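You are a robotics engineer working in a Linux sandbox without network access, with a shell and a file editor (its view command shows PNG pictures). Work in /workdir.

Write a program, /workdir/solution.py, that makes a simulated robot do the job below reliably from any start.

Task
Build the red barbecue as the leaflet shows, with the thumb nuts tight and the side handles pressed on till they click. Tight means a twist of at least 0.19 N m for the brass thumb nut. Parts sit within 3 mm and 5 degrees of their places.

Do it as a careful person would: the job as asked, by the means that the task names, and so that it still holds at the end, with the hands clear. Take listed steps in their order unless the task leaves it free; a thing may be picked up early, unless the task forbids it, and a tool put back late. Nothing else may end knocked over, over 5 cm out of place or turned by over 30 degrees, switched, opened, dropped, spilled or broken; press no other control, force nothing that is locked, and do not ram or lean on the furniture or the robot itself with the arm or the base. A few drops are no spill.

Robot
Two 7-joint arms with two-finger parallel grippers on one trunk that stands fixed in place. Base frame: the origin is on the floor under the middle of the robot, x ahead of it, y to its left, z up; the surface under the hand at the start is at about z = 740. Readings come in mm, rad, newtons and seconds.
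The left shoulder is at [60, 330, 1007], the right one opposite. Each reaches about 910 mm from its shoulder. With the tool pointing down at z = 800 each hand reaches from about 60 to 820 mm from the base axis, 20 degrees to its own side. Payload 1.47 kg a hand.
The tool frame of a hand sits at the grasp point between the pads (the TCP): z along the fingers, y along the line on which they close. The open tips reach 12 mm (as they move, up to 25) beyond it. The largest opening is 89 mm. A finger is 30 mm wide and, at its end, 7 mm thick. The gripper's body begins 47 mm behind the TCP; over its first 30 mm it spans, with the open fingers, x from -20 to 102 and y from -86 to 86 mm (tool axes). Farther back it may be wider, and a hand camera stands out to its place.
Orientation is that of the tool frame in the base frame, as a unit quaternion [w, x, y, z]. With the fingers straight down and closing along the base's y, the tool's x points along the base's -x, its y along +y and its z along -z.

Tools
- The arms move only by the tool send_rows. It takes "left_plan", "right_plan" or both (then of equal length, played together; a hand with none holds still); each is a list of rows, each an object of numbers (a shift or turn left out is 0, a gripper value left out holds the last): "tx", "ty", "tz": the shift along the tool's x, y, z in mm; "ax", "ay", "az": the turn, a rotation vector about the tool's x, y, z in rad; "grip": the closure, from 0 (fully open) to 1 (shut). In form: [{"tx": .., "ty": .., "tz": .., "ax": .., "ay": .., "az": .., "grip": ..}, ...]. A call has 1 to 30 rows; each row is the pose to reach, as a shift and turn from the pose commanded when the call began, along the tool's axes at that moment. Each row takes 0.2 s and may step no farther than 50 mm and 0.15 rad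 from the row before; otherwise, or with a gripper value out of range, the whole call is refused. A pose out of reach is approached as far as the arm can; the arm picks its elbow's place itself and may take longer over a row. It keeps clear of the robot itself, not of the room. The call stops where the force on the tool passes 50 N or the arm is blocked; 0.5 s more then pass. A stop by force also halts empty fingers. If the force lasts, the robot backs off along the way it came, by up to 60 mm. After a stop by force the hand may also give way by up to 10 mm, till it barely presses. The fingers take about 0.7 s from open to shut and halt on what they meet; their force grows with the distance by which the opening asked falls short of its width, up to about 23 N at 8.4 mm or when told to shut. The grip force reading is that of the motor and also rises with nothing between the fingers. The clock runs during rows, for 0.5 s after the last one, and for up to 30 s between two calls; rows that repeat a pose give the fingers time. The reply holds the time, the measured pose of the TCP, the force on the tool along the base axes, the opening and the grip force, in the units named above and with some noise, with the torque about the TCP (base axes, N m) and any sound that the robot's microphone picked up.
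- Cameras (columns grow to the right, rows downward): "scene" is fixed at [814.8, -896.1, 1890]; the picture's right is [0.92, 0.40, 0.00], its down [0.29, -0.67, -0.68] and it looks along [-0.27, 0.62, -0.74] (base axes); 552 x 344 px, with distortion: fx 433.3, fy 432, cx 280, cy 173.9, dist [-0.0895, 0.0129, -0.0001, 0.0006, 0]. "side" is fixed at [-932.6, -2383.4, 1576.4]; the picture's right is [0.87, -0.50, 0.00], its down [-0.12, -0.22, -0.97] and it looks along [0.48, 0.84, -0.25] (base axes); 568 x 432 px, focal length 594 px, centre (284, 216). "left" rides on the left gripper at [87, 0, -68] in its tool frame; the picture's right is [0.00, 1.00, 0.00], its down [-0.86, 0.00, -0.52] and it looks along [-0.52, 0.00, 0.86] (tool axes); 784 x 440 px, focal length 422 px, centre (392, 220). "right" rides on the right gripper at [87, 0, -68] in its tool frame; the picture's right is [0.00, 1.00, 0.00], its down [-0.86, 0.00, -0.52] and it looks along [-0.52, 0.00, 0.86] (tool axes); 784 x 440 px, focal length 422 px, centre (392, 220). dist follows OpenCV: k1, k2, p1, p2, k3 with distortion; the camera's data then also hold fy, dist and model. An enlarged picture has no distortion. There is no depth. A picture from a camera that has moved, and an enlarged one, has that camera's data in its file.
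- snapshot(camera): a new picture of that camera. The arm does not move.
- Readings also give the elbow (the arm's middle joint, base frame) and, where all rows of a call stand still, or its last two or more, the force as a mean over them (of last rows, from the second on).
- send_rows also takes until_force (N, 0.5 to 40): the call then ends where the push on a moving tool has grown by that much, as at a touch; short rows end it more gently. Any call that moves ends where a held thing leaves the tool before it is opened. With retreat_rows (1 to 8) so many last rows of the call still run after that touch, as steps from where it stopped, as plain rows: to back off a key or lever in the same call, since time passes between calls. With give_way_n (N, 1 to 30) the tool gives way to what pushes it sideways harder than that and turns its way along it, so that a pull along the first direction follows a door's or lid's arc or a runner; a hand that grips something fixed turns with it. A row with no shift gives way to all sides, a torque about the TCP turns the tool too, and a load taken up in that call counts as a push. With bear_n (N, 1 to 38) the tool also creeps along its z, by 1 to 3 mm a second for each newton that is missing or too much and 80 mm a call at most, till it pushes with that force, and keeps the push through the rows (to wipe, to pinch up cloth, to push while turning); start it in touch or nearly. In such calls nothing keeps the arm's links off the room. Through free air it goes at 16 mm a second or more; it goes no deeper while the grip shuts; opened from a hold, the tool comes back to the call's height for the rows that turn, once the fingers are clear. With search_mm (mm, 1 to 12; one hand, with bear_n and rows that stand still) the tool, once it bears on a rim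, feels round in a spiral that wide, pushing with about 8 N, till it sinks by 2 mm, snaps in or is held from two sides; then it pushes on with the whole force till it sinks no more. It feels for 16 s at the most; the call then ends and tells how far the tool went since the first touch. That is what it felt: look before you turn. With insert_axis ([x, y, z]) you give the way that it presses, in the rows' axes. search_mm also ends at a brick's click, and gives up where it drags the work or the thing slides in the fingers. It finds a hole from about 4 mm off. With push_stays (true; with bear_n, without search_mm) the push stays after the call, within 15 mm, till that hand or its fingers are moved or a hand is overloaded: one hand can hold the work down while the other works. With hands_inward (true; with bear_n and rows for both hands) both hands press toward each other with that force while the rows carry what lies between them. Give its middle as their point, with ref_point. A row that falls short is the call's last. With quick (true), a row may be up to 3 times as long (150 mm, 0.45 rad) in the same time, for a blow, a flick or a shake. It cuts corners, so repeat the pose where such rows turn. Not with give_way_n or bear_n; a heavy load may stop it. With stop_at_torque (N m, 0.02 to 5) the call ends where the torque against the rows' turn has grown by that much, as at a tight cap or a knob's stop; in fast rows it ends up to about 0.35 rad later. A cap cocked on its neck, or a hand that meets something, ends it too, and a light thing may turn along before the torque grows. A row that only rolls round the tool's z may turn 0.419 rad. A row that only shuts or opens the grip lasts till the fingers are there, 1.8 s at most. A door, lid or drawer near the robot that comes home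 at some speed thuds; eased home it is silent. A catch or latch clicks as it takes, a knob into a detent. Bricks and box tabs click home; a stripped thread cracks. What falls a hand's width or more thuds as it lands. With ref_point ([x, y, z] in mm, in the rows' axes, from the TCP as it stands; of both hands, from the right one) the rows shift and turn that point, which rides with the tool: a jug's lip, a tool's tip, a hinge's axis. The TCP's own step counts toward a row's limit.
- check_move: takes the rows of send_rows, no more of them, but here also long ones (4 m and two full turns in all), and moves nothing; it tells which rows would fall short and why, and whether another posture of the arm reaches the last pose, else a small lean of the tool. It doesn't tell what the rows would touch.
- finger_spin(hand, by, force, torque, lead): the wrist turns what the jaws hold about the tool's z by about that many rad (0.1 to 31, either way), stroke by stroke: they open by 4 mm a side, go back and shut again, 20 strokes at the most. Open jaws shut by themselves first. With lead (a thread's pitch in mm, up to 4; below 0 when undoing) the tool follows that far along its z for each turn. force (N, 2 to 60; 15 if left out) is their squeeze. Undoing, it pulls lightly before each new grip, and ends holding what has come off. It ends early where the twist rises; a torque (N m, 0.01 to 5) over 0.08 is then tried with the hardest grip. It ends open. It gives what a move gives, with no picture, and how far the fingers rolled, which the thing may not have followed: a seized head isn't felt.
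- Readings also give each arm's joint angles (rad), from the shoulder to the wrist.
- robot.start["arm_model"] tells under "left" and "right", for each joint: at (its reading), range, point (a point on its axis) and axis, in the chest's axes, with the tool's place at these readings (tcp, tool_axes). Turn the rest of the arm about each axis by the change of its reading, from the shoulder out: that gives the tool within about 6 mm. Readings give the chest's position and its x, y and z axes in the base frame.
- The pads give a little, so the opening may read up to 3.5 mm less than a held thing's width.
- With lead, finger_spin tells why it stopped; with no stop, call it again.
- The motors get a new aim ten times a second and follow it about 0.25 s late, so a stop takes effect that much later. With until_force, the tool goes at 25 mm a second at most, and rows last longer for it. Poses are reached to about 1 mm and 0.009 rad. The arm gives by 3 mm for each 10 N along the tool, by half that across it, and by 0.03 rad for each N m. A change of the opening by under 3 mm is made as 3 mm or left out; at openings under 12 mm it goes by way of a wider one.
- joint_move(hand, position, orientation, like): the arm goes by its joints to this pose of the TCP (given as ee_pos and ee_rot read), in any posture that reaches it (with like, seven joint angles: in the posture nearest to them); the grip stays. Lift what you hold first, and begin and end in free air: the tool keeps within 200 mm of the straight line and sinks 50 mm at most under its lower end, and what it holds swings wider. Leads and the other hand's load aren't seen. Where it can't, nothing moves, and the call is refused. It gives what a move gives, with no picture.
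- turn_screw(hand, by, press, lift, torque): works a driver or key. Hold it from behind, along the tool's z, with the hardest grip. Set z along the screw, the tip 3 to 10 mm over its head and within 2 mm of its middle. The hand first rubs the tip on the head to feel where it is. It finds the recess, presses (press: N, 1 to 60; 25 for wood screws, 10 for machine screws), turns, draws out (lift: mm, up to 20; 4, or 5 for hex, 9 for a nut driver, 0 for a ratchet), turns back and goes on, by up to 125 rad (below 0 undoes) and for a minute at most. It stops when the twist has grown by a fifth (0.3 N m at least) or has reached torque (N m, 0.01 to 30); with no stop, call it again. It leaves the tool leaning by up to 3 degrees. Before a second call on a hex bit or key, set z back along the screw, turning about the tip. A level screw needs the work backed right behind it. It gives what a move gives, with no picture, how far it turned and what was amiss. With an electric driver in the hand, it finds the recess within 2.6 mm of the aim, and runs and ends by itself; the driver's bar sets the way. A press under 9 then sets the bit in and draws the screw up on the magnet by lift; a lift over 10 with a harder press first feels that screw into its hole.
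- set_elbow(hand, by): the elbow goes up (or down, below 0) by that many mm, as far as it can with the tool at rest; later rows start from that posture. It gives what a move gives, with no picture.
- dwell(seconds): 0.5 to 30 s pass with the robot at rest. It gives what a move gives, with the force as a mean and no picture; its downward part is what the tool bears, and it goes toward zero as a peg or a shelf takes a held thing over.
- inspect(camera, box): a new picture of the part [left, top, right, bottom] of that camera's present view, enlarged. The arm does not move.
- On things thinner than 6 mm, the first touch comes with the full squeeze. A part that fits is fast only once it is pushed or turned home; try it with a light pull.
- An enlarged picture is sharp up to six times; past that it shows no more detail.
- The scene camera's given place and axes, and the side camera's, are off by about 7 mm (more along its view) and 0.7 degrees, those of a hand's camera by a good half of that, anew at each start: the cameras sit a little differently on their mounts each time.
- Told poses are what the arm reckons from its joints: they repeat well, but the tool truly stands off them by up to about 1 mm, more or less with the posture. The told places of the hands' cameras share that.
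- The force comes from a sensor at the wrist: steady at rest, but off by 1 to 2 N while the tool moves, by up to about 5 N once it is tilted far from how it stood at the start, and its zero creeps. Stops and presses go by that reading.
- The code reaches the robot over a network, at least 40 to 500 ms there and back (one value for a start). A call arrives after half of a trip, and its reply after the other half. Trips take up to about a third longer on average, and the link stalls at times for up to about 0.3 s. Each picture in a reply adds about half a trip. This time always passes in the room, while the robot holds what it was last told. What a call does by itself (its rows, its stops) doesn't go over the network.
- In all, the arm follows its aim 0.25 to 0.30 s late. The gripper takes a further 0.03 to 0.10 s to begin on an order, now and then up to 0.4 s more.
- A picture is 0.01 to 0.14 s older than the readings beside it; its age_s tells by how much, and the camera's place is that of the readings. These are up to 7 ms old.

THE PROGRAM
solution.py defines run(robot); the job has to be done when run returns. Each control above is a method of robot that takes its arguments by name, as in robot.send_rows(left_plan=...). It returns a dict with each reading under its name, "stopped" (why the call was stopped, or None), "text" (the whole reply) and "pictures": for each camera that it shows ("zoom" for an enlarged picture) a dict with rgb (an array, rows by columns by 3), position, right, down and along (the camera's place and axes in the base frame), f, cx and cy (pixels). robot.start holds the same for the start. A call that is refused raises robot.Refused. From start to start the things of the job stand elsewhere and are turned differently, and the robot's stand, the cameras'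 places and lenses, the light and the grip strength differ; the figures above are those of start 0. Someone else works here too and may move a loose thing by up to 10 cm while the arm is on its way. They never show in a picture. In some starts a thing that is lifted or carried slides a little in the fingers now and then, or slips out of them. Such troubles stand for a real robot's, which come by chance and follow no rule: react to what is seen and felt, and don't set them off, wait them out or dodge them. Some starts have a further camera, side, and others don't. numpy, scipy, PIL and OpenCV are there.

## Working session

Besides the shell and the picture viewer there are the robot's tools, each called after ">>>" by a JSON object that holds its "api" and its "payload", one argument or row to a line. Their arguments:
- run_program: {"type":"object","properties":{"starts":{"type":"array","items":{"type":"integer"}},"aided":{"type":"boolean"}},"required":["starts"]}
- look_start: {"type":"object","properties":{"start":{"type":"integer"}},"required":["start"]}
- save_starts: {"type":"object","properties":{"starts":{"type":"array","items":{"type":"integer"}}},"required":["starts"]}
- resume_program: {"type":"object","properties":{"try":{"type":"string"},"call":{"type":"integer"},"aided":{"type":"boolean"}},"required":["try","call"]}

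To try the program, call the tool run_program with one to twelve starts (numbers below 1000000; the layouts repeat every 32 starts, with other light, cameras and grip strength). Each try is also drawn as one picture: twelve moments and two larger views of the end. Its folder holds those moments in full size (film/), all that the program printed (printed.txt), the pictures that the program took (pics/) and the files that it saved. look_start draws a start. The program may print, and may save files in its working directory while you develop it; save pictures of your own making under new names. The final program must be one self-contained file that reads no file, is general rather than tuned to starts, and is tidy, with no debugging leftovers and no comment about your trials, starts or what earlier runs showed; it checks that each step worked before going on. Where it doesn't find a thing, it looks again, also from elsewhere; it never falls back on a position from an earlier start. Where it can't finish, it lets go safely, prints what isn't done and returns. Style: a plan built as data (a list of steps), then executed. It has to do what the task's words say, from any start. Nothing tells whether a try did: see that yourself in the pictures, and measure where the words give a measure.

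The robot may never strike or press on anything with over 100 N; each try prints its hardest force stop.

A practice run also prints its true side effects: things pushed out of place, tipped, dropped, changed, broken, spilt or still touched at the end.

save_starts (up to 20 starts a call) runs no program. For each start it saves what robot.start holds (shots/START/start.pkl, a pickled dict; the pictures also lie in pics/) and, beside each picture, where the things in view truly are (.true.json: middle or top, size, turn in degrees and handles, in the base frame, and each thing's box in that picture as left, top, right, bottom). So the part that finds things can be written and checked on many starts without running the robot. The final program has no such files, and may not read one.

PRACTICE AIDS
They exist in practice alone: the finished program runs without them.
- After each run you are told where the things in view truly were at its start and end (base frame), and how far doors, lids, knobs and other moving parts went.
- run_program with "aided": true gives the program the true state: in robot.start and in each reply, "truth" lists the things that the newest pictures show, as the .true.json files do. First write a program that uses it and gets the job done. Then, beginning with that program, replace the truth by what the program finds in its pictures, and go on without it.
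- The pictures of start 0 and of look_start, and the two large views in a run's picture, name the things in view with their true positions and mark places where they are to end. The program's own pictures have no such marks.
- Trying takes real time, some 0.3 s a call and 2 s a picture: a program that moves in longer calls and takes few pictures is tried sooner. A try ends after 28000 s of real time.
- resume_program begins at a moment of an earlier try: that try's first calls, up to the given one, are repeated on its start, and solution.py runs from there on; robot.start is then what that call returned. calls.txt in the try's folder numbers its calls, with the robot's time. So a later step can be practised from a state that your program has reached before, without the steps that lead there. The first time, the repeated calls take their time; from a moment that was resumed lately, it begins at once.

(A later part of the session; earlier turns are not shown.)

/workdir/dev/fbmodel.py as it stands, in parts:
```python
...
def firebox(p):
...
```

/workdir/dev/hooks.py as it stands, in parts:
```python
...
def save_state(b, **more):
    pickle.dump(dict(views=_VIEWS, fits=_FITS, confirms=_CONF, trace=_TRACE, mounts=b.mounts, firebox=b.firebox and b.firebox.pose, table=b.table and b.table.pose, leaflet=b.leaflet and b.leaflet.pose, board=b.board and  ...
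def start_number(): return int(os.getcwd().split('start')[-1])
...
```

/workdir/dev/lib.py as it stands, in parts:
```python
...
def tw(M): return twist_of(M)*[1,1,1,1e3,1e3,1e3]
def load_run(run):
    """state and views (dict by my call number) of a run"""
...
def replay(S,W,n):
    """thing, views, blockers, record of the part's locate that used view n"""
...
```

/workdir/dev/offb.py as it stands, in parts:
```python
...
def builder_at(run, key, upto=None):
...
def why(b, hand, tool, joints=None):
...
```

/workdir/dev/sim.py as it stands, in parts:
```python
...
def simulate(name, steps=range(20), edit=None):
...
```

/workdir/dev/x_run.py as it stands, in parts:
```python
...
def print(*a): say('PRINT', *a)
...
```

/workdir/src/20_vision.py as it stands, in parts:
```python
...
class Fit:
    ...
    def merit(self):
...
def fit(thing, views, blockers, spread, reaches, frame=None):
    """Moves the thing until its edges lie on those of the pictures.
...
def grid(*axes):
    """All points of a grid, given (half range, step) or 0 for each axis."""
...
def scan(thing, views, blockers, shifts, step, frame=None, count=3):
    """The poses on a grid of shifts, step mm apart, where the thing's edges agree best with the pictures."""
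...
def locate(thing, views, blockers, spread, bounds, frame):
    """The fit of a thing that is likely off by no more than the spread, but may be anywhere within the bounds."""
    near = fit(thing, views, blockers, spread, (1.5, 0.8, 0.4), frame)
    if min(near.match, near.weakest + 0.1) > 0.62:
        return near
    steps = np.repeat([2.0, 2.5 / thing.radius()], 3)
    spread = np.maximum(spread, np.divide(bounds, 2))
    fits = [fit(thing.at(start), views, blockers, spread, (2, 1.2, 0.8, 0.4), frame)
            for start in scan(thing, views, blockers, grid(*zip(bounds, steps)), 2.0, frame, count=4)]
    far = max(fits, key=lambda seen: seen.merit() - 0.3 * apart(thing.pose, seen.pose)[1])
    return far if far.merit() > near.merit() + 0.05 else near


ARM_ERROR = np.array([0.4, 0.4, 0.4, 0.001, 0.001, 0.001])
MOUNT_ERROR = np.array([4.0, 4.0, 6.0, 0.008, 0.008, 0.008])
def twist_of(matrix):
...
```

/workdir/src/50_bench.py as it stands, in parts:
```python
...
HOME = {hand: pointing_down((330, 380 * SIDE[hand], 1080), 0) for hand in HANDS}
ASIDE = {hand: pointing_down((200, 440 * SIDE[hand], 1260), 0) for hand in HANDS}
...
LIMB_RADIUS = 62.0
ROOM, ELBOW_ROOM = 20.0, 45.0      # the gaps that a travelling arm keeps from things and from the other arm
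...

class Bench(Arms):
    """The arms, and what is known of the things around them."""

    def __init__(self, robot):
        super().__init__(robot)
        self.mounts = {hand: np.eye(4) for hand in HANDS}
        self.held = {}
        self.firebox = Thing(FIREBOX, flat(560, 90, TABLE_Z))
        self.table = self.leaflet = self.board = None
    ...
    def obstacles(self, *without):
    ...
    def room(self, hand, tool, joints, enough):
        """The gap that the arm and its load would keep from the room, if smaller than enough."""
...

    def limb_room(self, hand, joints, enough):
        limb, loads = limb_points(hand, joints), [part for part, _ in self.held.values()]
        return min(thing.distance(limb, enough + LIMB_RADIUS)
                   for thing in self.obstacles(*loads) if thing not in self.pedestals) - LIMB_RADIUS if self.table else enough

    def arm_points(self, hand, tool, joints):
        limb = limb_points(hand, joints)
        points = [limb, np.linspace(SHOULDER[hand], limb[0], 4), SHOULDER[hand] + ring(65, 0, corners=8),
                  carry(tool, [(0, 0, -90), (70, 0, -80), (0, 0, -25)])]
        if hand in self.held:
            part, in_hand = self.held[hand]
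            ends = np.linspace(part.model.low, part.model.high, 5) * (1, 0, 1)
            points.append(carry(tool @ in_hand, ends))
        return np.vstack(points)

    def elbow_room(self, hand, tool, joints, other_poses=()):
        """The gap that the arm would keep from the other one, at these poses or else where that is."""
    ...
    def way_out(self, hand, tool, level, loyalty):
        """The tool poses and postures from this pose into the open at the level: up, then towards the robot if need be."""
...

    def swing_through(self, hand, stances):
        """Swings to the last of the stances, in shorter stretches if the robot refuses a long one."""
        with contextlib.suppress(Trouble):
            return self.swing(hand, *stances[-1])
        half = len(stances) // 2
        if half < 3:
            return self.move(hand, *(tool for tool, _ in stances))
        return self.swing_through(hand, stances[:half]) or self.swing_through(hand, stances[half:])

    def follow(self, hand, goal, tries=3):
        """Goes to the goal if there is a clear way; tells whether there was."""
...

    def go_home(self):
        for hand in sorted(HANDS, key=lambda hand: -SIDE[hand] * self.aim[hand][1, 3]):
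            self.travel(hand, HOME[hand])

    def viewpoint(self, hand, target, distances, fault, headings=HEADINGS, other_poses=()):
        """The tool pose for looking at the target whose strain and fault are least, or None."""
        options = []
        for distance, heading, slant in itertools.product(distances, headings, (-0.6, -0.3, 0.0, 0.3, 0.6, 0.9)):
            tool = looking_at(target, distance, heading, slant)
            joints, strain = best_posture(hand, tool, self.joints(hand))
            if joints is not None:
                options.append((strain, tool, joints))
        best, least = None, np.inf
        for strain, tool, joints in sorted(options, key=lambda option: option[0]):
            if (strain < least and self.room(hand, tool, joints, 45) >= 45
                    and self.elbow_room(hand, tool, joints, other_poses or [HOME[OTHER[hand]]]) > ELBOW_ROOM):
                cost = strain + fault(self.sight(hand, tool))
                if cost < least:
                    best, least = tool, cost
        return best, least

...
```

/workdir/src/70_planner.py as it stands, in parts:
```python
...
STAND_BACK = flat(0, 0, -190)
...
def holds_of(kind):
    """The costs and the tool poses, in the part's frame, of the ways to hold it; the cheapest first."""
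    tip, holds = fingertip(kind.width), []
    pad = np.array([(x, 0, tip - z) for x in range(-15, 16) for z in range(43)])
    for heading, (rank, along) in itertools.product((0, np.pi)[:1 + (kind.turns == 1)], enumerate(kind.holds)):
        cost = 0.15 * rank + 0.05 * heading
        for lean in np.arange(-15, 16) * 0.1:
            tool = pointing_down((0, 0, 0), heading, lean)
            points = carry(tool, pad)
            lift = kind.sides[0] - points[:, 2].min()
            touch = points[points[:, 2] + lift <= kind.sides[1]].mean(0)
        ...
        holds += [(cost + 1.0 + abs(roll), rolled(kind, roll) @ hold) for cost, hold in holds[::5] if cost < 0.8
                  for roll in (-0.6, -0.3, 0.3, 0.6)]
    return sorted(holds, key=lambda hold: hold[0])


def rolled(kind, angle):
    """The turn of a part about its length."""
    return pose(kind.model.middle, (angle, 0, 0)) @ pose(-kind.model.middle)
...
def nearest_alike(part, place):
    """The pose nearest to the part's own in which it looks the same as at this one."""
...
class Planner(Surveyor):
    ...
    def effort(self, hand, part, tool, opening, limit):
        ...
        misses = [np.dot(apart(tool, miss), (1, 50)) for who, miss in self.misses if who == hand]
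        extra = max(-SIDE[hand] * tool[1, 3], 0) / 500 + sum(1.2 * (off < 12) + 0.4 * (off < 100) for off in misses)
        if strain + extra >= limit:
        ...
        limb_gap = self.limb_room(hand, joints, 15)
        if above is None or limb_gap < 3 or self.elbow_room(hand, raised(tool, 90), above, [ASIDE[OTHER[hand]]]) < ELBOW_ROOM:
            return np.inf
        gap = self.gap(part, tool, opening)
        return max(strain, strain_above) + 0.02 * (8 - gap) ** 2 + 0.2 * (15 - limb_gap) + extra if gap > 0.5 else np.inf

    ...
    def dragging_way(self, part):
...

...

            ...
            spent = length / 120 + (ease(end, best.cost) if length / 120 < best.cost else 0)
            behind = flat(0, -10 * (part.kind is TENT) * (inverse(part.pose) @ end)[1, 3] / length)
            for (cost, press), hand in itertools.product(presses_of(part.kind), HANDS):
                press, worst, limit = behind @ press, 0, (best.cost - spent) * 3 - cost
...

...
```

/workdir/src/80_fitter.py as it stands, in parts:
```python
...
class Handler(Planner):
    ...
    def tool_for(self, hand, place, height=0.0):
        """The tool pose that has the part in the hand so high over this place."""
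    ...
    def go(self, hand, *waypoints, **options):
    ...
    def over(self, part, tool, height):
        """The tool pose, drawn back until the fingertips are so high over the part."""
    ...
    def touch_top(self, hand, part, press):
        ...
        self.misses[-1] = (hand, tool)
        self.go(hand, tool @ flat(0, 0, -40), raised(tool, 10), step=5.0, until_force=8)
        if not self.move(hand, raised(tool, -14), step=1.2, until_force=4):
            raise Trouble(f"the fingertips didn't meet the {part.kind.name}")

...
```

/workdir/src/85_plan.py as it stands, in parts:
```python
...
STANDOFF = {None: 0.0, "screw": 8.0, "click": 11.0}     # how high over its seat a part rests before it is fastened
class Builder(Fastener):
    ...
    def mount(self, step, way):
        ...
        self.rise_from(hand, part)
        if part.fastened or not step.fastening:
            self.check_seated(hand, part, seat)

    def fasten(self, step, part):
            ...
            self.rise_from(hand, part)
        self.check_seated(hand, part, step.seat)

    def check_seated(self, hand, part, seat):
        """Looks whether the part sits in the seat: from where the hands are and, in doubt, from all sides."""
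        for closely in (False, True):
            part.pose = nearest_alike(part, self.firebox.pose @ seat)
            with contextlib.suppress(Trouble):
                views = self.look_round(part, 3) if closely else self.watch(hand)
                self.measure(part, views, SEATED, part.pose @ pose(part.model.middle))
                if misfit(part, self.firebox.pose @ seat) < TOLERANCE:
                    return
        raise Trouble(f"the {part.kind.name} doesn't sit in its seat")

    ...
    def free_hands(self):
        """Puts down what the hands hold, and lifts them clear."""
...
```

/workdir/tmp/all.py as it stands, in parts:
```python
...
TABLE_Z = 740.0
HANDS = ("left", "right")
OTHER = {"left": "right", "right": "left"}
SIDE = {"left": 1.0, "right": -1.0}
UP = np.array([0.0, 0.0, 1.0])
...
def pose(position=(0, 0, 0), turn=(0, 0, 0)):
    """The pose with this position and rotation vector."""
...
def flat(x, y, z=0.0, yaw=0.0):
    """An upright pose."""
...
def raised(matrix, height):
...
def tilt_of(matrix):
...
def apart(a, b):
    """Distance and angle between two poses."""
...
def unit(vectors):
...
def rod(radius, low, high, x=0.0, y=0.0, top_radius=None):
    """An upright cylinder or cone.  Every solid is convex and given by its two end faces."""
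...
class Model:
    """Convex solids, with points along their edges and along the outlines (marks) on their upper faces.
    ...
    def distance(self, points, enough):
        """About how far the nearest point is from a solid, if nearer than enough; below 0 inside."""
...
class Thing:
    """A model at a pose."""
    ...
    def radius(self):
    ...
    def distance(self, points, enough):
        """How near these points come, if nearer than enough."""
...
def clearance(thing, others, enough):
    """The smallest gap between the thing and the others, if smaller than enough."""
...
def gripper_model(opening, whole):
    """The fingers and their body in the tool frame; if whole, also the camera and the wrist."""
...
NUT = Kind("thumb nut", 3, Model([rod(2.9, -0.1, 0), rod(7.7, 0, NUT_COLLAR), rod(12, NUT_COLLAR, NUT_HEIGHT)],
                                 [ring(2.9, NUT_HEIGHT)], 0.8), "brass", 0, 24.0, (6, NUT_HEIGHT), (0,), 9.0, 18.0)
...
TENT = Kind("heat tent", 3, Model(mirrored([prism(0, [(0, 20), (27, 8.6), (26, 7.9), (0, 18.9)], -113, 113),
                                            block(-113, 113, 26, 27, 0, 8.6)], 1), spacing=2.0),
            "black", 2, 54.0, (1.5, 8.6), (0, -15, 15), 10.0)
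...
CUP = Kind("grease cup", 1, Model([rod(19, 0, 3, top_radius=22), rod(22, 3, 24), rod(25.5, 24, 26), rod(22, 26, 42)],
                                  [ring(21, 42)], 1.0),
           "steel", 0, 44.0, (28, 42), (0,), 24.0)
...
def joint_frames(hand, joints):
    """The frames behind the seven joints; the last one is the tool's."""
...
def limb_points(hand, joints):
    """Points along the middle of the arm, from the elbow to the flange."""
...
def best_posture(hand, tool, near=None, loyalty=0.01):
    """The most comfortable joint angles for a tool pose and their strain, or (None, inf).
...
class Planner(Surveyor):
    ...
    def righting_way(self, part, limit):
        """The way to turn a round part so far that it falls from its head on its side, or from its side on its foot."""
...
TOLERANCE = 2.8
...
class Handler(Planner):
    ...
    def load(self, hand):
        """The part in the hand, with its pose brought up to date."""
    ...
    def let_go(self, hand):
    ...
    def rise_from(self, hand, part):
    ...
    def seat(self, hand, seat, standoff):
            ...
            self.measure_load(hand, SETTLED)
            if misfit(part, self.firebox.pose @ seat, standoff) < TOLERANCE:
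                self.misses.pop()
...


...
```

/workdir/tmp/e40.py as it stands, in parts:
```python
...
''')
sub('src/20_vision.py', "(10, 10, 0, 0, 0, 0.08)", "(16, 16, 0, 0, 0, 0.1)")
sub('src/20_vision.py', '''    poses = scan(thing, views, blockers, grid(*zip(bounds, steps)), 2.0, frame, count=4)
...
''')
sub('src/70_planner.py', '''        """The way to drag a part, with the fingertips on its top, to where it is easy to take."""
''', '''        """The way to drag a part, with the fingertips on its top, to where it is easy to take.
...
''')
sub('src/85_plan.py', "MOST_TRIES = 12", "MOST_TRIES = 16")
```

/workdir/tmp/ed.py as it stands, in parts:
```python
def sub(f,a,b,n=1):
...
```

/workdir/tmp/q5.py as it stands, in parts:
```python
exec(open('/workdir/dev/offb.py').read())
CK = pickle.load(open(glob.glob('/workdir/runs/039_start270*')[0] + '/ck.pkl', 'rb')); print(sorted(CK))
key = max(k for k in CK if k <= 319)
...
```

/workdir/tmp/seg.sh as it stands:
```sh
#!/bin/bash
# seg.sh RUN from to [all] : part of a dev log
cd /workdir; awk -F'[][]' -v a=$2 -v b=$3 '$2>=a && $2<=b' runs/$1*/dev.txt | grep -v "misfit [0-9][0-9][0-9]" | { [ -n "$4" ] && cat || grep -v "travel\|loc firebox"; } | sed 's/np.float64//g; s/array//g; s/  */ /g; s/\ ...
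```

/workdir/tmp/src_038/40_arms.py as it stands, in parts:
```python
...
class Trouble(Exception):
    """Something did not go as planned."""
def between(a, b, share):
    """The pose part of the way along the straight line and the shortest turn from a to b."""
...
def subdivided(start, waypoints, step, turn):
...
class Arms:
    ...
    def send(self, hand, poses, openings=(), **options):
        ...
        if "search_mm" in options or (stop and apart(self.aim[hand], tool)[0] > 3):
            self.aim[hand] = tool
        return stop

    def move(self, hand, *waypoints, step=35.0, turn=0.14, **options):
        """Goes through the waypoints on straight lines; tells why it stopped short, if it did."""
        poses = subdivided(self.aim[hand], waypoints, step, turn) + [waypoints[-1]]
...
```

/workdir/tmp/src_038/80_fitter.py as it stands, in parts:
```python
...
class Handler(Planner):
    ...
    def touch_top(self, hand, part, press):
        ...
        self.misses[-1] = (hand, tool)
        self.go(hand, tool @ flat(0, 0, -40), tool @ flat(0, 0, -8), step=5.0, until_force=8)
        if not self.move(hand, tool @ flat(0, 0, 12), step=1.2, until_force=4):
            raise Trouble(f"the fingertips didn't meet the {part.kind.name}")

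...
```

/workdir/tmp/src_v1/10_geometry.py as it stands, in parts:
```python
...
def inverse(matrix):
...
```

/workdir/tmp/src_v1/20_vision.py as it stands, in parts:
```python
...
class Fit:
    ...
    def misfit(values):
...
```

```bash
cd /workdir && cat dev/lib.py | head -120; cat tmp/q2.py; cat tmp/ed.py; grep -h "blocked" runs/03[5-9]*/dev.txt | cut -c1-220
```

```text
import pickle,json,glob,os,sys,time
exec(compile(''.join(open(f).read() for f in sorted(glob.glob('/workdir/src/*.py'))),'/workdir/tmp/all.py','exec'))
open('/workdir/tmp/all.py','w').write(''.join(open(f).read() for f in sorted(glob.glob('/workdir/src/*.py'))))
sys.path.insert(0,'/workdir/dev')
from sheet import sheet
np.set_printoptions(suppress=True,linewidth=200,precision=2)
def truth(s): return json.load(open(f'/workdir/shots/{s%32}/pics/000_scene.true.json'))['things']
def truthF(s):
    t=[t for t in truth(s) if 'firebox' in t['name']][0]
    return flat(*t['centre'][:2],740,np.radians(t['yaw']+90))@flat(15,8.5)
def logviews(run,mounts=None):
    L=pickle.load(open(f'/workdir/runs/{run}/log.pkl','rb'))
    return [View(p,p['hand'],p['reading'][p['hand']+'_gripper_width'] if 'reading' in p else 88,np.eye(4) if mounts is None else mounts[p['hand']]) for p in L]
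def draw(view,things,blockers=(),scale=1,im=None,col=(0,255,0)):
    if im is None: im=cv2.resize(view.rgb,None,fx=scale,fy=scale,interpolation=cv2.INTER_CUBIC)
    for t in things:
        P,T=visible_edges(t,view,[b for b in blockers if b is not t],5000)
        for u,v in zip(view.pixels(P-T*.3),view.pixels(P+T*.3)):
            cv2.line(im,tuple((((u+.5)*scale-.5)*16).astype(int)),tuple((((v+.5)*scale-.5)*16).astype(int)),col,1,cv2.LINE_AA,4)
    return im
def tw(M): return twist_of(M)*[1,1,1,1e3,1e3,1e3]
def load_run(run):
    """state and views (dict by my call number) of a run"""
    d=glob.glob(f'/workdir/runs/{run}*')[0]; S=pickle.load(open(d+'/state.pkl','rb'))
    fs=[f for f in sorted(glob.glob(d+'/pics/*.png'),key=lambda f:int(os.path.basename(f).split('_')[0])) if not os.path.basename(f).startswith('000')]
    fs=fs[len(fs)-len(S['views']):]
    class Lazy(dict):
        def __missing__(self,n):
            k=[v['n'] for v in S['views']].index(n); v=S['views'][k]; T=v['told']
            pic=dict(rgb=np.ascontiguousarray(cv2.imread(fs[k])[:,:,::-1]),position=T[:3,3],right=T[:3,0],down=T[:3,1],along=T[:3,2],f=v['focal'],cx=v['centre'][0]+.5,cy=v['centre'][1]+.5)
            w=View(pic,v['hand'],S['mounts'][v['hand']],[Thing(gripper_model(round(v['opening']),False),v.get('tool',T@inverse(CAMERA_IN_TOOL)))]+([Thing(gripper_model(round(v['other'][1]),True),v['other'][0])] if 'other' in v else [])); w.n=n; w.file=fs[k]; self[n]=w; return w
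    S['ns']=[v['n'] for v in S['views']]
    return S,Lazy()
def replay(S,W,n):
    """thing, views, blockers, record of the part's locate that used view n"""
    K={k.name:k for k in KINDS}; f=[f for f in S['fits'] if n in f['ns'] and f['kind']][-1]
    views=[W[m] for m in f['ns']]
    for v,c in zip(views,f['cams']): v.camera=c
    for v,m in zip(views,f.get('before',[])): v.before=m and W[m]
    bl=[]
    for name,T in f['blockers']: bl+=[Thing(FIREBOX,T),Thing(KNOBS,T)] if name=='firebox' else [Part(K[name].model,T,K[name])]
    bl+=[Thing(LEAFLET,S['leaflet'])]
    k=K[f['kind'][0]]; return Part(k.model,f['start'],k),views,bl,f
exec(open('/workdir/dev/lib.py').read())
for run, n in [('038_start257',699),('038_start267',743),('038_start267',748),('037_start230',739),('037_start250',717),('037_start256',773),('037_start256',810),('037_start239',816)]:
    S,W=load_run(run); t,views,bl,f=replay(S,W,n); frame=f['frame']; spread,bounds=f['doubt']
    mv=lambda p: tw(inverse(frame)@p@inverse(t.pose)@frame).round(1)
    near=fit(t,views,bl,spread,(1.5,.8,.4),frame); print(run,n,'near %.2f/%.2f'%(near.match,near.weakest),near.count,mv(near.pose))
    steps=np.repeat([2.0,2.5/t.radius()],3)
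    poses=scan(t,views,bl,grid(*zip(bounds,steps)),2.0,frame,count=6)
    for p in poses+[t.pose]:
        r=fit(t.at(p),views,bl,np.maximum(spread,np.divide(bounds,2)),(2,1.2,.8,.4),frame)
        print('    ',mv(p),'-> %.2f/%.2f'%(r.match,r.weakest),r.count,mv(r.pose))
def sub(f,a,b,n=1):
    f='/workdir/'+f; s=open(f).read(); assert a in s,(f,a); open(f,'w').write(s.replace(a,b) if n==0 else s.replace(a,b,n))
def between(f,a,b,new):
    f='/workdir/'+f; s=open(f).read(); i=s.index(a); j=s.index(b,i+1) if b else len(s); open(f,'w').write(s[:i]+new+s[j:])
[399] joint_move stopped: stopped (right hand): the arm was blocked (hand on the other arm) | the left upper arm leant on something, up to 37 N / head pan, tilt: [0.176, 0.953] / hardest press of base, trunk or arm so fa
[399] === TROUBLE the right arm was stopped on its way: stopped (right hand): the arm was blocked (hand on the other arm); the commanded pose is now the measured one t 1225 cpu 98 real 1313
[399] PRINT Trying again, because the right arm was stopped on its way: stopped (right hand): the arm was blocked (hand on the other arm); the commanded pose is now the measured one.
[332] send_rows stopped: stopped in row 15 (right hand): the arm was blocked (forearm on something outside) | the right forearm leant on something, up to 56 N / hardest press of base, trunk or arm so far: 55 N / stops so
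```

```bash
cd /workdir && cp -r src tmp/src_039 && cat tmp/s1.py tmp/simp.py; grep -n "travel(\|follow(\|way_out(\|route(" src/*.py dev/*.py | grep -v "^dev/x_[a-qs-z]"
```

```text
__name__='x'
exec(open('/workdir/dev/sim.py').read())
if sys.argv[1]=='0':
    simulate('037_start245:599',range(5,8)); simulate('037_start254:287',range(5,20)); simulate('037_start250'); 
else:
    simulate('037_start230'); simulate('037_start256'); simulate('037_start252')
__name__='x'
exec(open('/workdir/dev/sim.py').read())
def case(run, k, roll, seed, pitch=0.0):
    rng=np.random.default_rng(seed)
    def edit(b):
        for s in PLAN[:k]:
            p=[p for p in b.parts if p.kind is s.kind and not p.step][0]; p.pose=b.firebox.pose@s.seat; p.step=s; p.fastened=True
        kind=PLAN[k].kind; ps=[p for p in b.parts if p.kind is kind and not p.step]; p=ps[0]
        for q,s in zip(ps[1:],[s for s in PLAN[k+1:] if s.kind is kind]): q.pose=b.firebox.pose@s.seat; q.step=s; q.fastened=True
        while True:
            spot=carry(b.table.pose,(rng.uniform(-330,100),rng.uniform(-450,450),0))
            p.pose=on_table(p,flat(*spot,rng.uniform(0,6.3))@pose(turn=(roll,0,0))@pose(-kind.model.middle))
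            if clearance(p,b.obstacles(p),15)>=15 and not b.over_firebox(p.middle()): break
        print(kind.name,'roll',roll,'at',p.middle().round(),end=' ')
    simulate(run,[k],edit)
cases=[(2,2.06),(2,np.pi),(7,np.pi/2),(7,np.pi),(15,np.pi/2),(15,np.pi),(10,np.pi-0.4),(18,np.pi/2),(16,np.pi/2),(16,np.pi),(13,np.pi),(19,np.pi)]
par=int(sys.argv[1])
for i,(k,roll) in enumerate(cases):
    if i%2==par: case(['035_start209','035_start213','033_start170'][i%3],k,roll,i)
src/50_bench.py:86:    def way_out(self, hand, tool, level, loyalty):
src/50_bench.py:105:    def route(self, hand, goal):
src/50_bench.py:113:            out = self.way_out(hand, start, level, 1.0)
src/50_bench.py:114:            into = out and self.way_out(hand, goal, level, 0.01)
src/50_bench.py:133:    def follow(self, hand, goal, tries=3):
src/50_bench.py:141:        route = tries and self.route(hand, goal)
src/50_bench.py:147:            return self.follow(hand, goal, tries - 1)
src/50_bench.py:153:    def travel(self, hand, goal):
src/50_bench.py:155:        if self.follow(hand, goal):
src/50_bench.py:158:            if self.follow(mover, rest[mover]) and self.follow(hand, goal):
src/50_bench.py:164:            self.travel(hand, HOME[hand])
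src/60_survey.py:23:        self.travel(hand, tool)
src/60_survey.py:74:            self.travel(hand, looking_at((*spot, TABLE_Z), 470, 0, -0.1))
src/80_fitter.py:64:        self.travel(hand, self.over(part, part.pose @ hold, 30 + 0.5 * max(part.radius() - 60, 0)))
src/80_fitter.py:101:        self.travel(giver, self.tool_for(giver, way.first.end))
src/80_fitter.py:104:        if not any(all(self.follow(hand, goal) for goal in (*detour, tool @ STAND_BACK)) for detour in ((), (HOME[hand],))):
src/80_fitter.py:159:        self.travel(hand, self.tool_for(hand, place, 30))
src/80_fitter.py:192:                self.travel(other, stance)
src/80_fitter.py:200:        if self.lookout and self.follow(OTHER[hand], self.lookout[0]):
src/80_fitter.py:226:            self.travel(hand, self.tool_for(hand, place, height))
src/80_fitter.py:340:        self.travel(hand, self.over(part, tool, 30))
dev/hooks.py:28:def _logged_travel(self, hand, goal):
dev/hooks.py:29:    _travel(self, hand, goal)
dev/sim.py:65:    def follow(self, hand, goal, *a):
dev/sim.py:66:        r = super().follow(hand, goal, *a)
```

```bash
cd /workdir/tmp && cat > e1.py <<'EOF'
from ed import *
f='src/50_bench.py'
between(f,'    def limb_room(','    def arm_points(','''    def limb_room(self, hand, joints, enough):
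        limb, loads = limb_points(hand, joints), [part for part, _ in self.held.values()]
        gaps = [thing.distance(limb, enough + LIMB_RADIUS)
                for thing in self.obstacles(*loads) if self.table and thing not in self.pedestals]
        return min(enough + LIMB_RADIUS, limb[:-1, 2].min() - TABLE_Z, *gaps) - LIMB_RADIUS

''')
between(f,'    def way_out(','    def swing_through(','''    def way_out(self, hand, stance, level):
        """The stances from this one into the open at the level: up, then towards the robot if need be."""
        def shifted(shift):
            at = pose(shift) @ tool
            return (at, best_posture(hand, at, posture, 1.0)[0]) if shift.any() else stance

        tool, posture = stance
        rise = max(level - tool[2, 3], 0)
        ups = (shifted(min(rise, height) * UP) for height in (rise, 90, 60, 30, 0))
        knee = next(up for up in ups if up[1] is not None)
        inwards = unit(((300, 0, 0) + np.outer((165, 500, -100), (0, SIDE[hand], 0)) - tool[:3, 3]) * (1, 1, 0))
        for back in [0 * UP] + [length * inward for length in (30, 60, 120, 200) for inward in inwards]:
            end = shifted(back + rise * UP)
            if end[1] is not None and self.room(hand, *end, ROOM) >= ROOM:
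                least = self.room(hand, *knee, ROOM) - 1
                line = [shifted((at - tool)[:3, 3]) for at in subdivided(knee[0], [end[0]], 20, 1)[:-1]]
                if all(self.room(hand, at, knee[1] if joints is None else joints, ROOM) >= least for at, joints in line):
                    return [knee, end]
        return None

    def swings_clear(self, hand, first, last, least):
        """Whether the arm keeps its room, and the least gap from the other arm, as it swings between these stances."""
        swing = swept(hand, first, last)
        return (all(self.elbow_room(hand, *stance) >= least for stance in swing)
                and all(self.room(hand, *stance, ROOM) >= ROOM for stance in swing[::-1]))

    def detour(self, hand, first, last, least):
        """Stances with clear swings from the first to the last; they branch off from both at random till they meet."""
        random, trees = np.random.default_rng(0), ([[first]], [[last]])
        for tree, others in (trees, trees[::-1]) * 150:
            branch = tree[random.integers(len(tree))]
            tool = pose(random.normal((0, 0, 40), 90)) @ branch[-1][0] @ pose(turn=random.normal(0, 0.4, 3))
            joints = best_posture(hand, tool, branch[-1][1], 0.3)[0]
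            if joints is not None and self.swings_clear(hand, branch[-1], (tool, joints), least):
                tree.append(branch + [(tool, joints)])
                for other in (others[0], min(others, key=lambda other: np.abs(other[-1][1] - joints).max())):
                    if self.swings_clear(hand, (tool, joints), other[-1], least):
                        return (tree[-1] + other[::-1])[::1 if tree is trees[0] else -1]
        return None

    def arrival(self, hand, goal, work):
        """The posture for the goal: near the present one, unless that leaves less room at the work beyond the goal."""
        options = [best_posture(hand, work, near)[0] for near in (self.joints(hand), None)]
        like = max((joints for joints in options if joints is not None), default=self.joints(hand),
                   key=lambda joints: self.limb_room(hand, joints, 15))
        return best_posture(hand, goal, like, 0.1)[0]

    def route(self, hand, goal, work, devious):
        """The lowest clear way to the goal: its straight beginning, the stances to swing through, and its straight end."""
        start, end = (self.aim[hand], self.joints(hand)), (goal, self.arrival(hand, goal, work))
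        if end[1] is None or self.elbow_room(hand, *end) < ELBOW_ROOM - 5:
            return None
        least, heights = min(ELBOW_ROOM, self.elbow_room(hand, *start)) - 5, (start[0][2, 3], goal[2, 3])
        ways = []
        for level in sorted({*heights, *np.arange(min(heights) + 30, 1210, 30)}):
            out = self.way_out(hand, start, level)
            into = out and self.way_out(hand, end, level)
            if into and all(self.elbow_room(hand, *stance) >= least for stance in out + into):
                ways.append(([out[0][0], out[1][0]], [out[1], into[1]], [into[0][0], goal]))
                if self.swings_clear(hand, out[1], into[1], least):
                    return ways[-1]
        for beginning, (first, last), ending in ways[len(ways) // 2:][:devious]:
            stances = self.detour(hand, first, last, least)
            return stances and (beginning, stances, ending)
        return None

''')
between(f,'    def follow(','    def go_home(','''    def follow(self, hand, goal, work=None, devious=False, tries=3):
        """Goes to the goal if there is a clear way, which may be a devious one; tells whether there was."""
        def straight(waypoints):
            waypoints = [end for start, end in zip([self.aim[hand]] + waypoints, waypoints) if apart(start, end)[0] > 0.01]
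            return self.move(hand, *waypoints) if waypoints else None

        if np.allclose(self.aim[hand], goal):
            return True
        route = tries and self.route(hand, goal, goal if work is None else work, devious)
        if not route:
            return False
        beginning, stances, ending = route
        stop = straight(beginning)
        if stop == "out of reach" or (not stop and np.abs(self.joints(hand) - stances[0][1]).max() > 0.25):
            return self.follow(hand, goal, work, devious, tries - 1)
        for first, last in itertools.pairwise(stances):
            stop = stop or self.swing_through(hand, swept(hand, first, last))
        stop = stop or straight(ending)
        if stop and stop != "out of reach":
            raise Trouble(f"the {hand} arm was stopped on its way: {stop}")
        return not stop

    def travel(self, hand, goal, work=None):
        """Takes the hand through free air to the goal, with the other hand out of the way if need be.

        work is the tool pose to which it will go on from there.
        """
        other = OTHER[hand]
        rests = ((other, HOME), (other, ASIDE), (hand, HOME), (other, ASIDE))
        for devious in (False, True):
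            if self.follow(hand, goal, work, devious) or any(
                    self.follow(mover, rest[mover], None, devious) and self.follow(hand, goal, work, devious)
                    for mover, rest in rests):
                return
        raise Trouble(f"the {hand} arm has no clear way to {goal[:3, 3].round()}")

''')
sub(f,'''class Bench(Arms):''','''def swept(hand, first, last):
    """The stances, each a tool pose and its joint angles, that follow as the joints swing from one to another."""
    count = int(max(apart(first[0], last[0])[0] / 30, np.abs(last[1] - first[1]).max() / 0.12)) + 2
    return [(joint_frames(hand, joints)[-1], joints) for joints in np.linspace(first[1], last[1], count)[1:-1]] + [last]


def crossing(hand, tool):
    """What it costs for a hand to be on the other one's side."""
    return max(-SIDE[hand] * tool[1, 3], 0) / 500


class Bench(Arms):''')
sub(f,"options.append((strain, tool, joints))","options.append((strain + crossing(hand, tool), tool, joints))")
f='src/70_planner.py'
sub(f,"extra = max(-SIDE[hand] * tool[1, 3], 0) / 500 + sum(","extra = crossing(hand, tool) + sum(")
sub(f,'''        if above is None or limb_gap < 3 or self.elbow_room(hand, raised(tool, 90), above, [ASIDE[OTHER[hand]]]) < ELBOW_ROOM:
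            return np.inf
''','''        if above is None or limb_gap < 3 or any(self.elbow_room(hand, *stance, [ASIDE[OTHER[hand]]]) < ELBOW_ROOM
                                                for stance in ((tool, joints), (raised(tool, 90), above))):
            return np.inf
''')
sub(f,'''            behind = flat(0, -10 * (part.kind is TENT) * (inverse(part.pose) @ end)[1, 3] / length)
''','''            across = (part.kind is TENT) * (inverse(part.pose) @ end)[1, 3] / length
            behind = flat(0, -10 * across, -4.2 * abs(across))
''')
f='src/40_arms.py'
sub(f,'''            self.aim[hand] = tool
        return stop
''','''            self.aim[hand] = tool
        if stop and "blocked" in stop:
            raise Trouble(f"the {hand} arm was blocked")
        return stop
''')
f='src/80_fitter.py'
sub(f,"        self.travel(hand, self.over(part, part.pose @ hold, 30 + 0.5 * max(part.radius() - 60, 0)))","        self.travel(hand, self.over(part, part.pose @ hold, 30 + 0.5 * max(part.radius() - 60, 0)), part.pose @ hold)")
sub(f,'''        if not any(all(self.follow(hand, goal) for goal in (*detour, tool @ STAND_BACK)) for detour in ((), (HOME[hand],))):
''','''        if not self.follow(hand, tool @ STAND_BACK, tool, True):
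''')
sub(f,"        self.travel(hand, self.tool_for(hand, place, 30))","        self.travel(hand, self.tool_for(hand, place, 30), self.tool_for(hand, place))")
sub(f,"            self.travel(hand, self.tool_for(hand, place, height))","            self.travel(hand, self.tool_for(hand, place, height), self.tool_for(hand, place))")
sub(f,"        self.travel(hand, self.over(part, tool, 30))\n","        self.travel(hand, self.over(part, tool, 30), tool)\n")
sub(f,'''        self.go(hand, tool @ flat(0, 0, -40), raised(tool, 10), step=5.0, until_force=8)
        if not self.move(hand, raised(tool, -14), step=1.2, until_force=4):''','''        self.go(hand, tool @ flat(0, 0, -40), tool @ flat(0, 0, -8), step=5.0, until_force=8)
        if not self.move(hand, tool @ flat(0, 0, 12), step=1.2, until_force=4):''')
EOF
python3 e1.py; cd ..; sed -i 's/def _logged_travel(self, hand, goal):/def _logged_travel(self, hand, goal, work=None):/; s/    _travel(self, hand, goal)$/    _travel(self, hand, goal, work)/' dev/hooks.py; python3 --version; tmp/seg.sh 039_start273 0 2000 | grep -n "cup\|took\|TROUBLE" | sed -n 1,30p | cut -c1-200; diff <(cat tmp/src_037/80_fitter.py | grep -A9 "def touch_top") <(grep -A9 "def touch_top" src/80_fitter.py)
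```

```text
Python 3.13.15
5:[59] took F [-0.1 0. -1.1] w 18.8
15:[84] took F [0.6 0. -0.7] w 18.8
25:[107] took F [0.5 -0.2 -0.7] w 18.8
41:[140] took F [0.7 -0.2 0.2] w 24.8
45:[157] took F [0.1 -0.3 -0.2] w 24.4
59:[225] took F [0.1 -0.8 0.5] w 24.0
63:[243] took F [0.8 -0.1 0.4] w 24.0
77:[312] took F [0.6 -0.4 0.3] w 24.8
91:[380] took F [-0.2 -0.3 1.3] w 12.8
101:[405] took F [-0.2 -0.3 1.9] w 12.8
111:[428] took F [0. -0.7 -0.6] w 54.0
121:[451] took F [0.1 -0.5 -0.8] w 54.0
132:[474] === TROUBLE the heat tent doesn't come up t 1458 cpu 105 real 1581
142:[502] took F [0.2 -0.9 -0.8] w 54.0
152:[524] took F [-0.2 0.3 -6. ] w 59.2
162:[547] took F [-0.4 0.7 -6. ] w 59.2
172:[571] took F [-0.5 0.4 -5.9] w 59.2
182:[597] took F [-0.2 0.4 1.2] w 24.0
194:[621] took F [-0.4 0.3 1.9] w 24.0
203:[637] === STEP 16 grease cup t 1734 cpu 137 real 1904
205:[644] loc grease cup [644] 0.68/0.67 moved [0.3 0.1 1.1 0.6 0.1 -7.3]
206:[648] took F [0. -0.6 -0.2] w 42.4
208:[649] === TROUBLE the right arm was stopped on its way: stopped in row 4 (right hand): the held thing left the tool; the commanded pose is now the measured one t 1760 cpu 139 real 1926
213:[669] CONFIRM grease cup True [665, 667, 669] from [806. -285. 760.] to [805. -282. 766.] tilt 1.40 cpu 4
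215:[669] LOOKED AGAIN grease cup missing [] cpu 152
216:[669] === STEP 16 grease cup t 1803 cpu 152 real 1979
218:[676] loc grease cup [676] 0.64/0.59 moved [0.4 -0.4 0.1 1.6 -2.4 -13. ]
219:[680] took F [0.2 -0.7 -0.1] w 44.0
221:[681] === TROUBLE the right arm was stopped on its way: stopped in row 4 (right hand): the held thing left the tool; the commanded pose is now the measured one t 1832 cpu 154 real 2005
225:[703] CONFIRM grease cup True [699, 701, 703] from [773. -399. 761.] to [774. -400. 762.] tilt 3.13 cpu 4
5c5
<         self.misses.append(tool)
---
>         self.misses[-1] = (hand, tool)
```

```bash
cd /workdir/tmp && cat > e2.py <<'EOF'
from ed import *
f='src/70_planner.py'
sub(f,'''                  for roll in (-0.6, -0.3, 0.3, 0.6)]
''','''                  for roll in (-0.6, -0.3, 0.3, 0.6)]
    if kind is CUP:
        fingers, flange = gripper_model(round(kind.width), False), Thing(Model([rod(25.5, 22.5, 27.5)]), np.eye(4))
        holds += [(cost + 0.3, rolled(kind, np.pi) @ hold) for cost, hold in holds]
        holds = [(cost, hold) for cost, hold in holds if clearance(Thing(fingers, hold), [flange], 1) > 0]
''')
f='src/85_plan.py'
sub(f,'''        if part.fastened or not step.fastening:
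            self.check_seated(hand, part, seat)
''','''        self.check_seated(hand, part, seat, 0.0 if part.fastened else STANDOFF[step.fastening])
''')
sub(f,"        self.check_seated(hand, part, step.seat)\n","        self.check_seated(hand, part, step.seat, 0.0)\n")
sub(f,"def check_seated(self, hand, part, seat):","def check_seated(self, hand, part, seat, standoff):")
sub(f,"            part.pose = nearest_alike(part, self.firebox.pose @ seat)\n","            part.pose = raised(nearest_alike(part, self.firebox.pose @ seat), standoff / 2)\n")
sub(f,"                if misfit(part, self.firebox.pose @ seat) < TOLERANCE:","                if misfit(part, self.firebox.pose @ seat, standoff) < TOLERANCE:")
sub(f,'''        with contextlib.suppress(Trouble):
            self.free_hands()
        with contextlib.suppress(Trouble):
            self.go_home()
''','''        """Leaves the hands empty and clear; a part that can't be carried to a free spot is set straight down."""
        with contextlib.suppress(Trouble):
            self.free_hands()
        for hand, (part, _) in list(self.held.items()):
            with contextlib.suppress(Trouble):
                self.move(hand, raised(self.aim[hand], TABLE_Z - self.aim[hand][2, 3]), step=5.0, until_force=5)
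                self.let_go(hand)
                self.rise_from(hand, part)
        with contextlib.suppress(Trouble):
            self.go_home()
''')
f='src/20_vision.py'
between(f,'''    near = fit(thing, views, blockers, spread, (1.5, 0.8, 0.4), frame)''','''ARM_ERROR = ''','''    def credit(seen):
        off = twist_of(inverse(frame) @ seen.pose @ inverse(thing.pose) @ frame)
        return seen.merit() - 0.04 * ((off / np.maximum(bounds, 4 * np.array(spread) + 1e-3)) ** 2).sum()

    near = fit(thing, views, blockers, spread, (1.5, 0.8, 0.4), frame)
    if min(near.match, near.weakest + 0.1) > 0.62:
        return near
    shifts = grid(*zip(bounds, np.repeat([2.0, 2.5 / thing.radius()], 3)))
    wide = np.maximum(spread, np.divide(bounds, 2))
    far = max((fit(thing.at(start), views, blockers, wide, (2, 1.2, 0.8, 0.4), frame)
               for start in scan(thing, views, blockers, shifts, 2.0, frame, count=4)), key=credit)
    return far if credit(far) > credit(near) + 0.035 else near


''')
EOF
python3 e2.py; cd ..; cat > tmp/q6.py <<'EOF'
exec(open('/workdir/dev/lib.py').read())
import re
for d in sorted(sum([glob.glob(f'/workdir/runs/{p}*') for p in sys.argv[1:]], [])):
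    run = os.path.basename(d); S, W = load_run(run); t0 = time.time(); k = 0
    for f in S['fits']:
        if not f['kind']: continue
        spread, bounds = f['doubt']; frame = f['frame']
        mv = lambda p: tw(inverse(frame) @ p @ inverse(f['start']) @ frame)
        if (np.abs(mv(f['pose']) / [1, 1, 1, 1e3, 1e3, 1e3]) < 2.5 * np.array(spread) + 1e-3).all(): continue
        S2 = dict(S, fits=[f]); t, views, bl, _ = replay(S2, W, f['ns'][0]); k += 1
        r = locate(t, views, bl, spread, bounds, frame); dd = apart(r.pose, f['pose'])
        if dd[0] > 1.5 or dd[1] > 0.03: print(run, f['ns'], f['kind'], bounds, 'old', mv(f['pose']).round(1), 'new %.2f/%.2f' % (r.match, r.weakest), mv(r.pose).round(1), flush=True)
        W.clear()
    print(run, k, '%.0fs' % (time.time() - t0), flush=True)
EOF
(python3 tmp/q6.py 039 > tmp/q6a.txt 2>&1 &) ; cat > tmp/q7.py <<'EOF'
__name__='x'
exec(open('/workdir/dev/sim.py').read())
print(len(holds_of(CUP)))
b = builder_at('039_start277', 143); b.__class__ = Sim; t0=time.time()
for hand in HANDS:
    for dv in (False, True):
        r = b.route(hand, HOME[hand], HOME[hand], dv); print(hand, dv, r and [s[0][:3,3].round() for s in r[1]], '%.1fs' % (time.time()-t0))
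b.go_home(); print('home', '%.1fs' % (time.time()-t0))
simulate('039_start277:143', range(3, 20))
simulate('039_start271:696', range(12, 20))
EOF
python3 tmp/q7.py
```

```text
291
left False None 0.1s
left True [array([ 297., -276.,  882.]), array([263., -46., 892.]), array([ 330.,  380., 1080.])] 1.0s
right False None 1.0s
right True None 1.0s
home 2.4sTraceback (most recent call last):
  File "<string>", line 78, in simulate
  File "/workdir/tmp/all.py", line 2446, in advance
    self.mount(step, self.choose_way(step, parts))
                     ~~~~~~~~~~~~~~~^^^^^^^^^^^^^
  File "<string>", line 58, in choose_way
  File "/workdir/tmp/all.py", line 2378, in choose_way
    if self.part.rough and not self.confirm(self.part):
                               ~~~~~~~~~~~~^^^^^^^^^^^
  File "<string>", line 46, in confirm
  File "/workdir/tmp/all.py", line 1459, in look_round
    views.append(self.look(target, (270 + part.radius() * 2 / 3,), fault,
                 ~~~~~~~~~^^^^^^^^^^^^^^^^^^^^^^^^^^^^^^^^^^^^^^^^^^^^^^^
                           zoom_on=surroundings(points, 35 + part.radius() / 4)))
                           ^^^^^^^^^^^^^^^^^^^^^^^^^^^^^^^^^^^^^^^^^^^^^^^^^^^^^
  File "/workdir/tmp/all.py", line 1443, in look
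    raise Trouble(f"no hand can look at {target.round()}")
x.Trouble: no hand can look at [ 328. -502.  747.]

During handling of the above exception, another exception occurred:

Traceback (most recent call last):
  File "/workdir/tmp/q7.py", line 9, in <module>
    simulate('039_start277:143', range(3, 20))
    ~~~~~~~~^^^^^^^^^^^^^^^^^^^^^^^^^^^^^^^^^^
  File "<string>", line 81, in simulate
  File "/workdir/tmp/all.py", line 2458, in free_hands
    if self.grips(hand, part.kind) and self.lift(hand):
                                       ~~~~~~~~~^^^^^^
  File "/workdir/tmp/all.py", line 2068, in lift
    stop = self.move(hand, pose(height * way) @ self.aim[hand], step=5.0, until_force=18 if kind is GRATE else 10)
  File "/workdir/tmp/all.py", line 1165, in move
    stop = self.send(hand, poses[:count], **options)
  File "<string>", line 38, in send
  File "<string>", line 26, in touches
AttributeError: 'NoneType' object has no attribute 'part'
```

```bash
cd /workdir && cat > tmp/q7.py <<'EOF'
__name__='x'
exec(open('/workdir/dev/sim.py').read())
simulate('039_start277:143', range(3, 20), lambda b: b.held.clear())
simulate('039_start271:696', range(12, 20), lambda b: b.held.clear())
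simulate('039_start270:313', range(5, 6), lambda b: b.held.clear())
simulate('039_start273:703', range(16, 17), lambda b: b.held.clear())
simulate('039_start273:669', range(16, 17), lambda b: b.held.clear())
simulate('039_start276')
simulate('039_start272')
EOF
python3 tmp/q7.py; cat tmp/q6a.txt
```

```text
039_start277 70s clock 879 
    3: *r1.8/0.0 via [ 368. -123.  740.] l0.5/0.0
    4: *r2.0/0.0 via [ 368. -123.  740.] l0.6/0.0
    5: *r5.4/1.1 via [ 336. -172.  756.] *r2.5/-0.3 via [ 368. -149.  742.] r0.7/0.1
    10: *r2.0/0.8 drag [-65. -38.] r1.1/0.6
    15: *l1.7/1.0 drag [-159.  -43.] l1.6/0.3
039_start271 16s clock 259 
    15: *PASS l>r 1.7 meet [ 445. -120. 1011.] to [ 555. -121.  819.] (3s)
039_start270 19s clock 18 
    5: TROUBLE no hand can take a thumb nut to its place NOT DONE [-203. -274.   14.]
039_start273 13s clock 94 
    16: *r2.6/-0.2 via [ 223. -147.  772.] r2.5/-0.7
039_start273 3s clock 46 
039_start276 94s clock 910 
    4: *r1.8/-0.1 via [316. -47. 740.] (15s) l0.8/-0.0
    7: *l2.6/0.8 drag [  -0. -240.] (32s) l0.5/0.0
    14: *l3.0/-0.7
    15: *l0.9/-0.5 drag [-21. -21.] l1.3/0.3
039_start272 131s clock 903 
    4: *r2.3/-0.3 via [293. -97. 740.] (28s) l0.9/0.0
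    5: *r3.2/-0.6 via [ 365. -219.  740.] (19s) r0.4/-0.0
    6: *l1.3/1.0 drag [-39.  23.] (28s) l0.8/0.0
    7: *l3.1/0.9
039_start268 4 1s
039_start269 6 2s
039_start270 [547, 548] ['grate'] (4, 0, 8, 0, 0.15, 0) old [-7.2 -0.1  0.4  2.5  2.3  2.1] new 0.55/0.39 [-0.7 -0.1  0.4  2.2 -1.2 -0.1]
039_start270 5 5s
039_start271 3 1s
039_start272 0 0s
039_start273 2 0s
039_start274 [705, 706] ['grease cup'] (2, 2, 8, 0.1, 0.1, 0) old [  2.1   0.5   1.   26.  -45.6  -0.7] new 0.49/0.47 [ 1.2  0.1  0.5  1.4 -0.7  0. ]
039_start274 4 2s
039_start275 [333] ['thumb nut'] (16, 16, 0, 0, 0, 0.1) old [-10.1   6.2   2.1   0.6   1.2 146.3] new 0.81/0.80 [-10.1   6.3   2.1   0.5   1.2   1.8]
039_start275 16 4s
039_start276 [149] ['thumb nut'] (16, 16, 0, 0, 0, 0.1) old [-19.6   4.9  -0.   -0.1  -0.  138.3] new 0.07/0.04 [-1.1  0.3 -0.1 -0.1  0.   0.1]
039_start276 4 3s
039_start277 0 0s
```

```bash
cd /workdir && cat > tmp/q7.py <<'EOF'
__name__='x'
exec(open('/workdir/dev/sim.py').read())
S = pickle.load(open(glob.glob('/workdir/runs/039_start270*')[0] + '/state.pkl', 'rb'))
c = [c for c in S['confirms'] if 319 in c['ns']][0]
def edit(b):
    p = [p for p in b.parts if p.kind is NUT and not p.step][0]; print(p.pose[:3,3], tilt_of(p.pose)); p.pose = c['pose']; p.rough = False; print(b.held)
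b = simulate('039_start270:313', range(5, 6), edit)
b = builder_at('039_start270', 313); edit(b); p = [p for p in b.parts if p.kind is NUT and not p.step][0]
w = b.righting_way(p, 14); print(w.cost, w.hand, w.end[:3,3], (w.end @ w.hold)[:3,2], why(b, w.hand, w.end @ w.hold))
EOF
python3 tmp/q7.py; tmp/seg.sh 039_start276 135 165; tmp/seg.sh 039_start270 296 313
```

```text
[333.86 -72.19 755.66] 1.8301823274613467
{}
039_start270 13s clock 117 
    5: *r3.1/-0.1 via [317. -74. 742.] l0.5/0.0
[333.86 -72.19 755.66] 1.8301823274613467
{}
3.076172001455798 right [317.44 -74.05 741.97] [ 0.    0.91 -0.42] ('strain 0.27', [('flame channel', 14), ('thumb nut', -5)], 'limb', [('board', 17)], 'off', 326)
[137] fit_nut 0.79/0.78 [385.4 -354.1 739.5] tilt 0.00
[137] CONFIRM thumb nut True [135, 137] from [386. -354. 754.] to [385. -354. 748.] tilt 0.00 cpu 3
[142] fit_nut 0.74/0.74 [311.9 -261.4 753.6] tilt 0.00
[142] CONFIRM thumb nut True [140, 142] from [312. -260. 760.] to [312. -261. 762.] tilt 0.00 cpu 4
[142] WAY left cost 0.92 lean -0.00 from [312. -261. 754.] tilt 0.00 to [601. 342. 799.] direct
[149] loc thumb nut [149] 0.21/0.11 moved [-19.6 4.9 -0. -0.1 -0. 138.3]
[149] === TROUBLE the thumb nut isn't where it should be t 344 cpu 58 real 426
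[149] PRINT Trying again, because the thumb nut isn't where it should be.
[162] review lost []
[296] loc thumb nut [295, 296] 0.81/0.79 moved [-0.5 -0.2 -0.6 0.1 0. 0. ]
[296] misfit 0.8 [-0.5 -0.2 -0.6 0.1 0. -0. ]
[296] misfit 0.8 [-0.5 -0.2 -0.6 0.1 0. -0. ]
[296] === STEP 5 right thumb nut t 894 cpu 82 real 987
[296] WAY right cost 7.23 lean 1.14 from [371. -262. 756.] tilt 3.14 to [334. -72. 756.] HALT
[297] REFUSED joint_move was refused: it found no way there; nothing moved
[298] REFUSED joint_move was refused: it found no way there; nothing moved
[299] REFUSED joint_move was refused: it found no way there; nothing moved
[300] REFUSED joint_move was refused: it found no way there; nothing moved
[303] loc thumb nut [303] 0.72/0.70 moved [0.1 0.8 0.7 -0.6 -0.4 -0.3]
[307] took F [-0.2 -0.6 0.2] w 24.8
[308] REFUSED joint_move was refused: it found no way there; nothing moved
[313] === STEP 5 right thumb nut t 935 cpu 91 real 1025
```

```bash
cd /workdir && (python3 tmp/simp.py 0 > tmp/p0.txt 2>&1 &); python3 tmp/simp.py 1 > tmp/p1.txt 2>&1; sleep 20; cat tmp/p0.txt tmp/p1.txt; awk 'length > 125 {print FILENAME": "FNR": "length}' src/*.py
```

```text
burner roll 2.06 at [ 354. -193.  750.] 035_start209 4s clock 61 
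    2: *PASS r>l 1.3 meet [ 381. -180.  996.] to [610.  38. 796.] (3s)
flame channel roll 1.5707963267948966 at [ 382. -110.  746.] 033_start170 4s clock 54 
    7: *PASS r>l 1.2 meet [ 451.   -6. 1006.] to [536. 123. 799.] (3s)
side handle roll 1.5707963267948966 at [561. 433. 752.] 035_start213 19s clock 131 
    15: *PASS l>r 1.7 meet [ 456.  128. 1000.] to [ 619. -136.  819.] (3s) TROUBLE the left arm has no clear way to [ 619.  126. 1134.] r1.0/0.0
heat tent roll 2.741592653589793 at [ 262. -160.  749.] 035_start209 4s clock 66 
    10: *PASS l>r 2.5 meet [ 450.  140. 1008.] to [527.  35. 821.] (3s)
grease cup roll 1.5707963267948966 at [355. 610. 765.] 033_start170 3s clock 44 
grate roll 3.141592653589793 at [624. 378. 746.] 035_start213 5s clock 54 
    13: *PASS l>r 1.7 meet [ 451. -124. 1012.] to [619. 191. 845.] (3s)
burner roll 3.141592653589793 at [ 415. -143.  750.] 035_start213 6s clock 75 
    2: *PASS r>l 1.6 meet [ 511. -186. 1034.] to [701. -45. 796.] (4s)
flame channel roll 3.141592653589793 at [ 246. -115.  747.] 035_start209 4s clock 55 
    7: *PASS r>l 1.3 meet [ 449. -137. 1010.] to [537.  95. 799.] (3s)
side handle roll 3.141592653589793 at [560. 448. 751.] 033_start170 4s clock 59 
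    15: *PASS l>r 2.8 meet [ 444. -120. 1012.] to [511. -25. 819.] (2s)
rack post roll 1.5707963267948966 at [596. 428. 746.] 035_start213 3s clock 47 
grease cup roll 3.141592653589793 at [579. 499. 761.] 035_start209 19s clock 83 
    16: *l3.1/-0.6 via [ 204. -148.  772.] NO LOOKOUT r2.5/-0.7
warming rack roll 3.141592653589793 at [269. 171. 748.] 033_start170 6s clock 69 
    19: *PASS r>l 1.2 meet [ 451. -138. 1009.] to [641. 173. 923.] (3s)
src/10_geometry.py: 178: 126
src/20_vision.py: 109: 127
src/25_finding.py: 132: 128
src/27_search.py: 47: 132
src/40_arms.py: 82: 127
src/60_survey.py: 88: 127
src/70_planner.py: 188: 128
src/70_planner.py: 281: 138
src/80_fitter.py: 176: 128
src/85_plan.py: 104: 126
```

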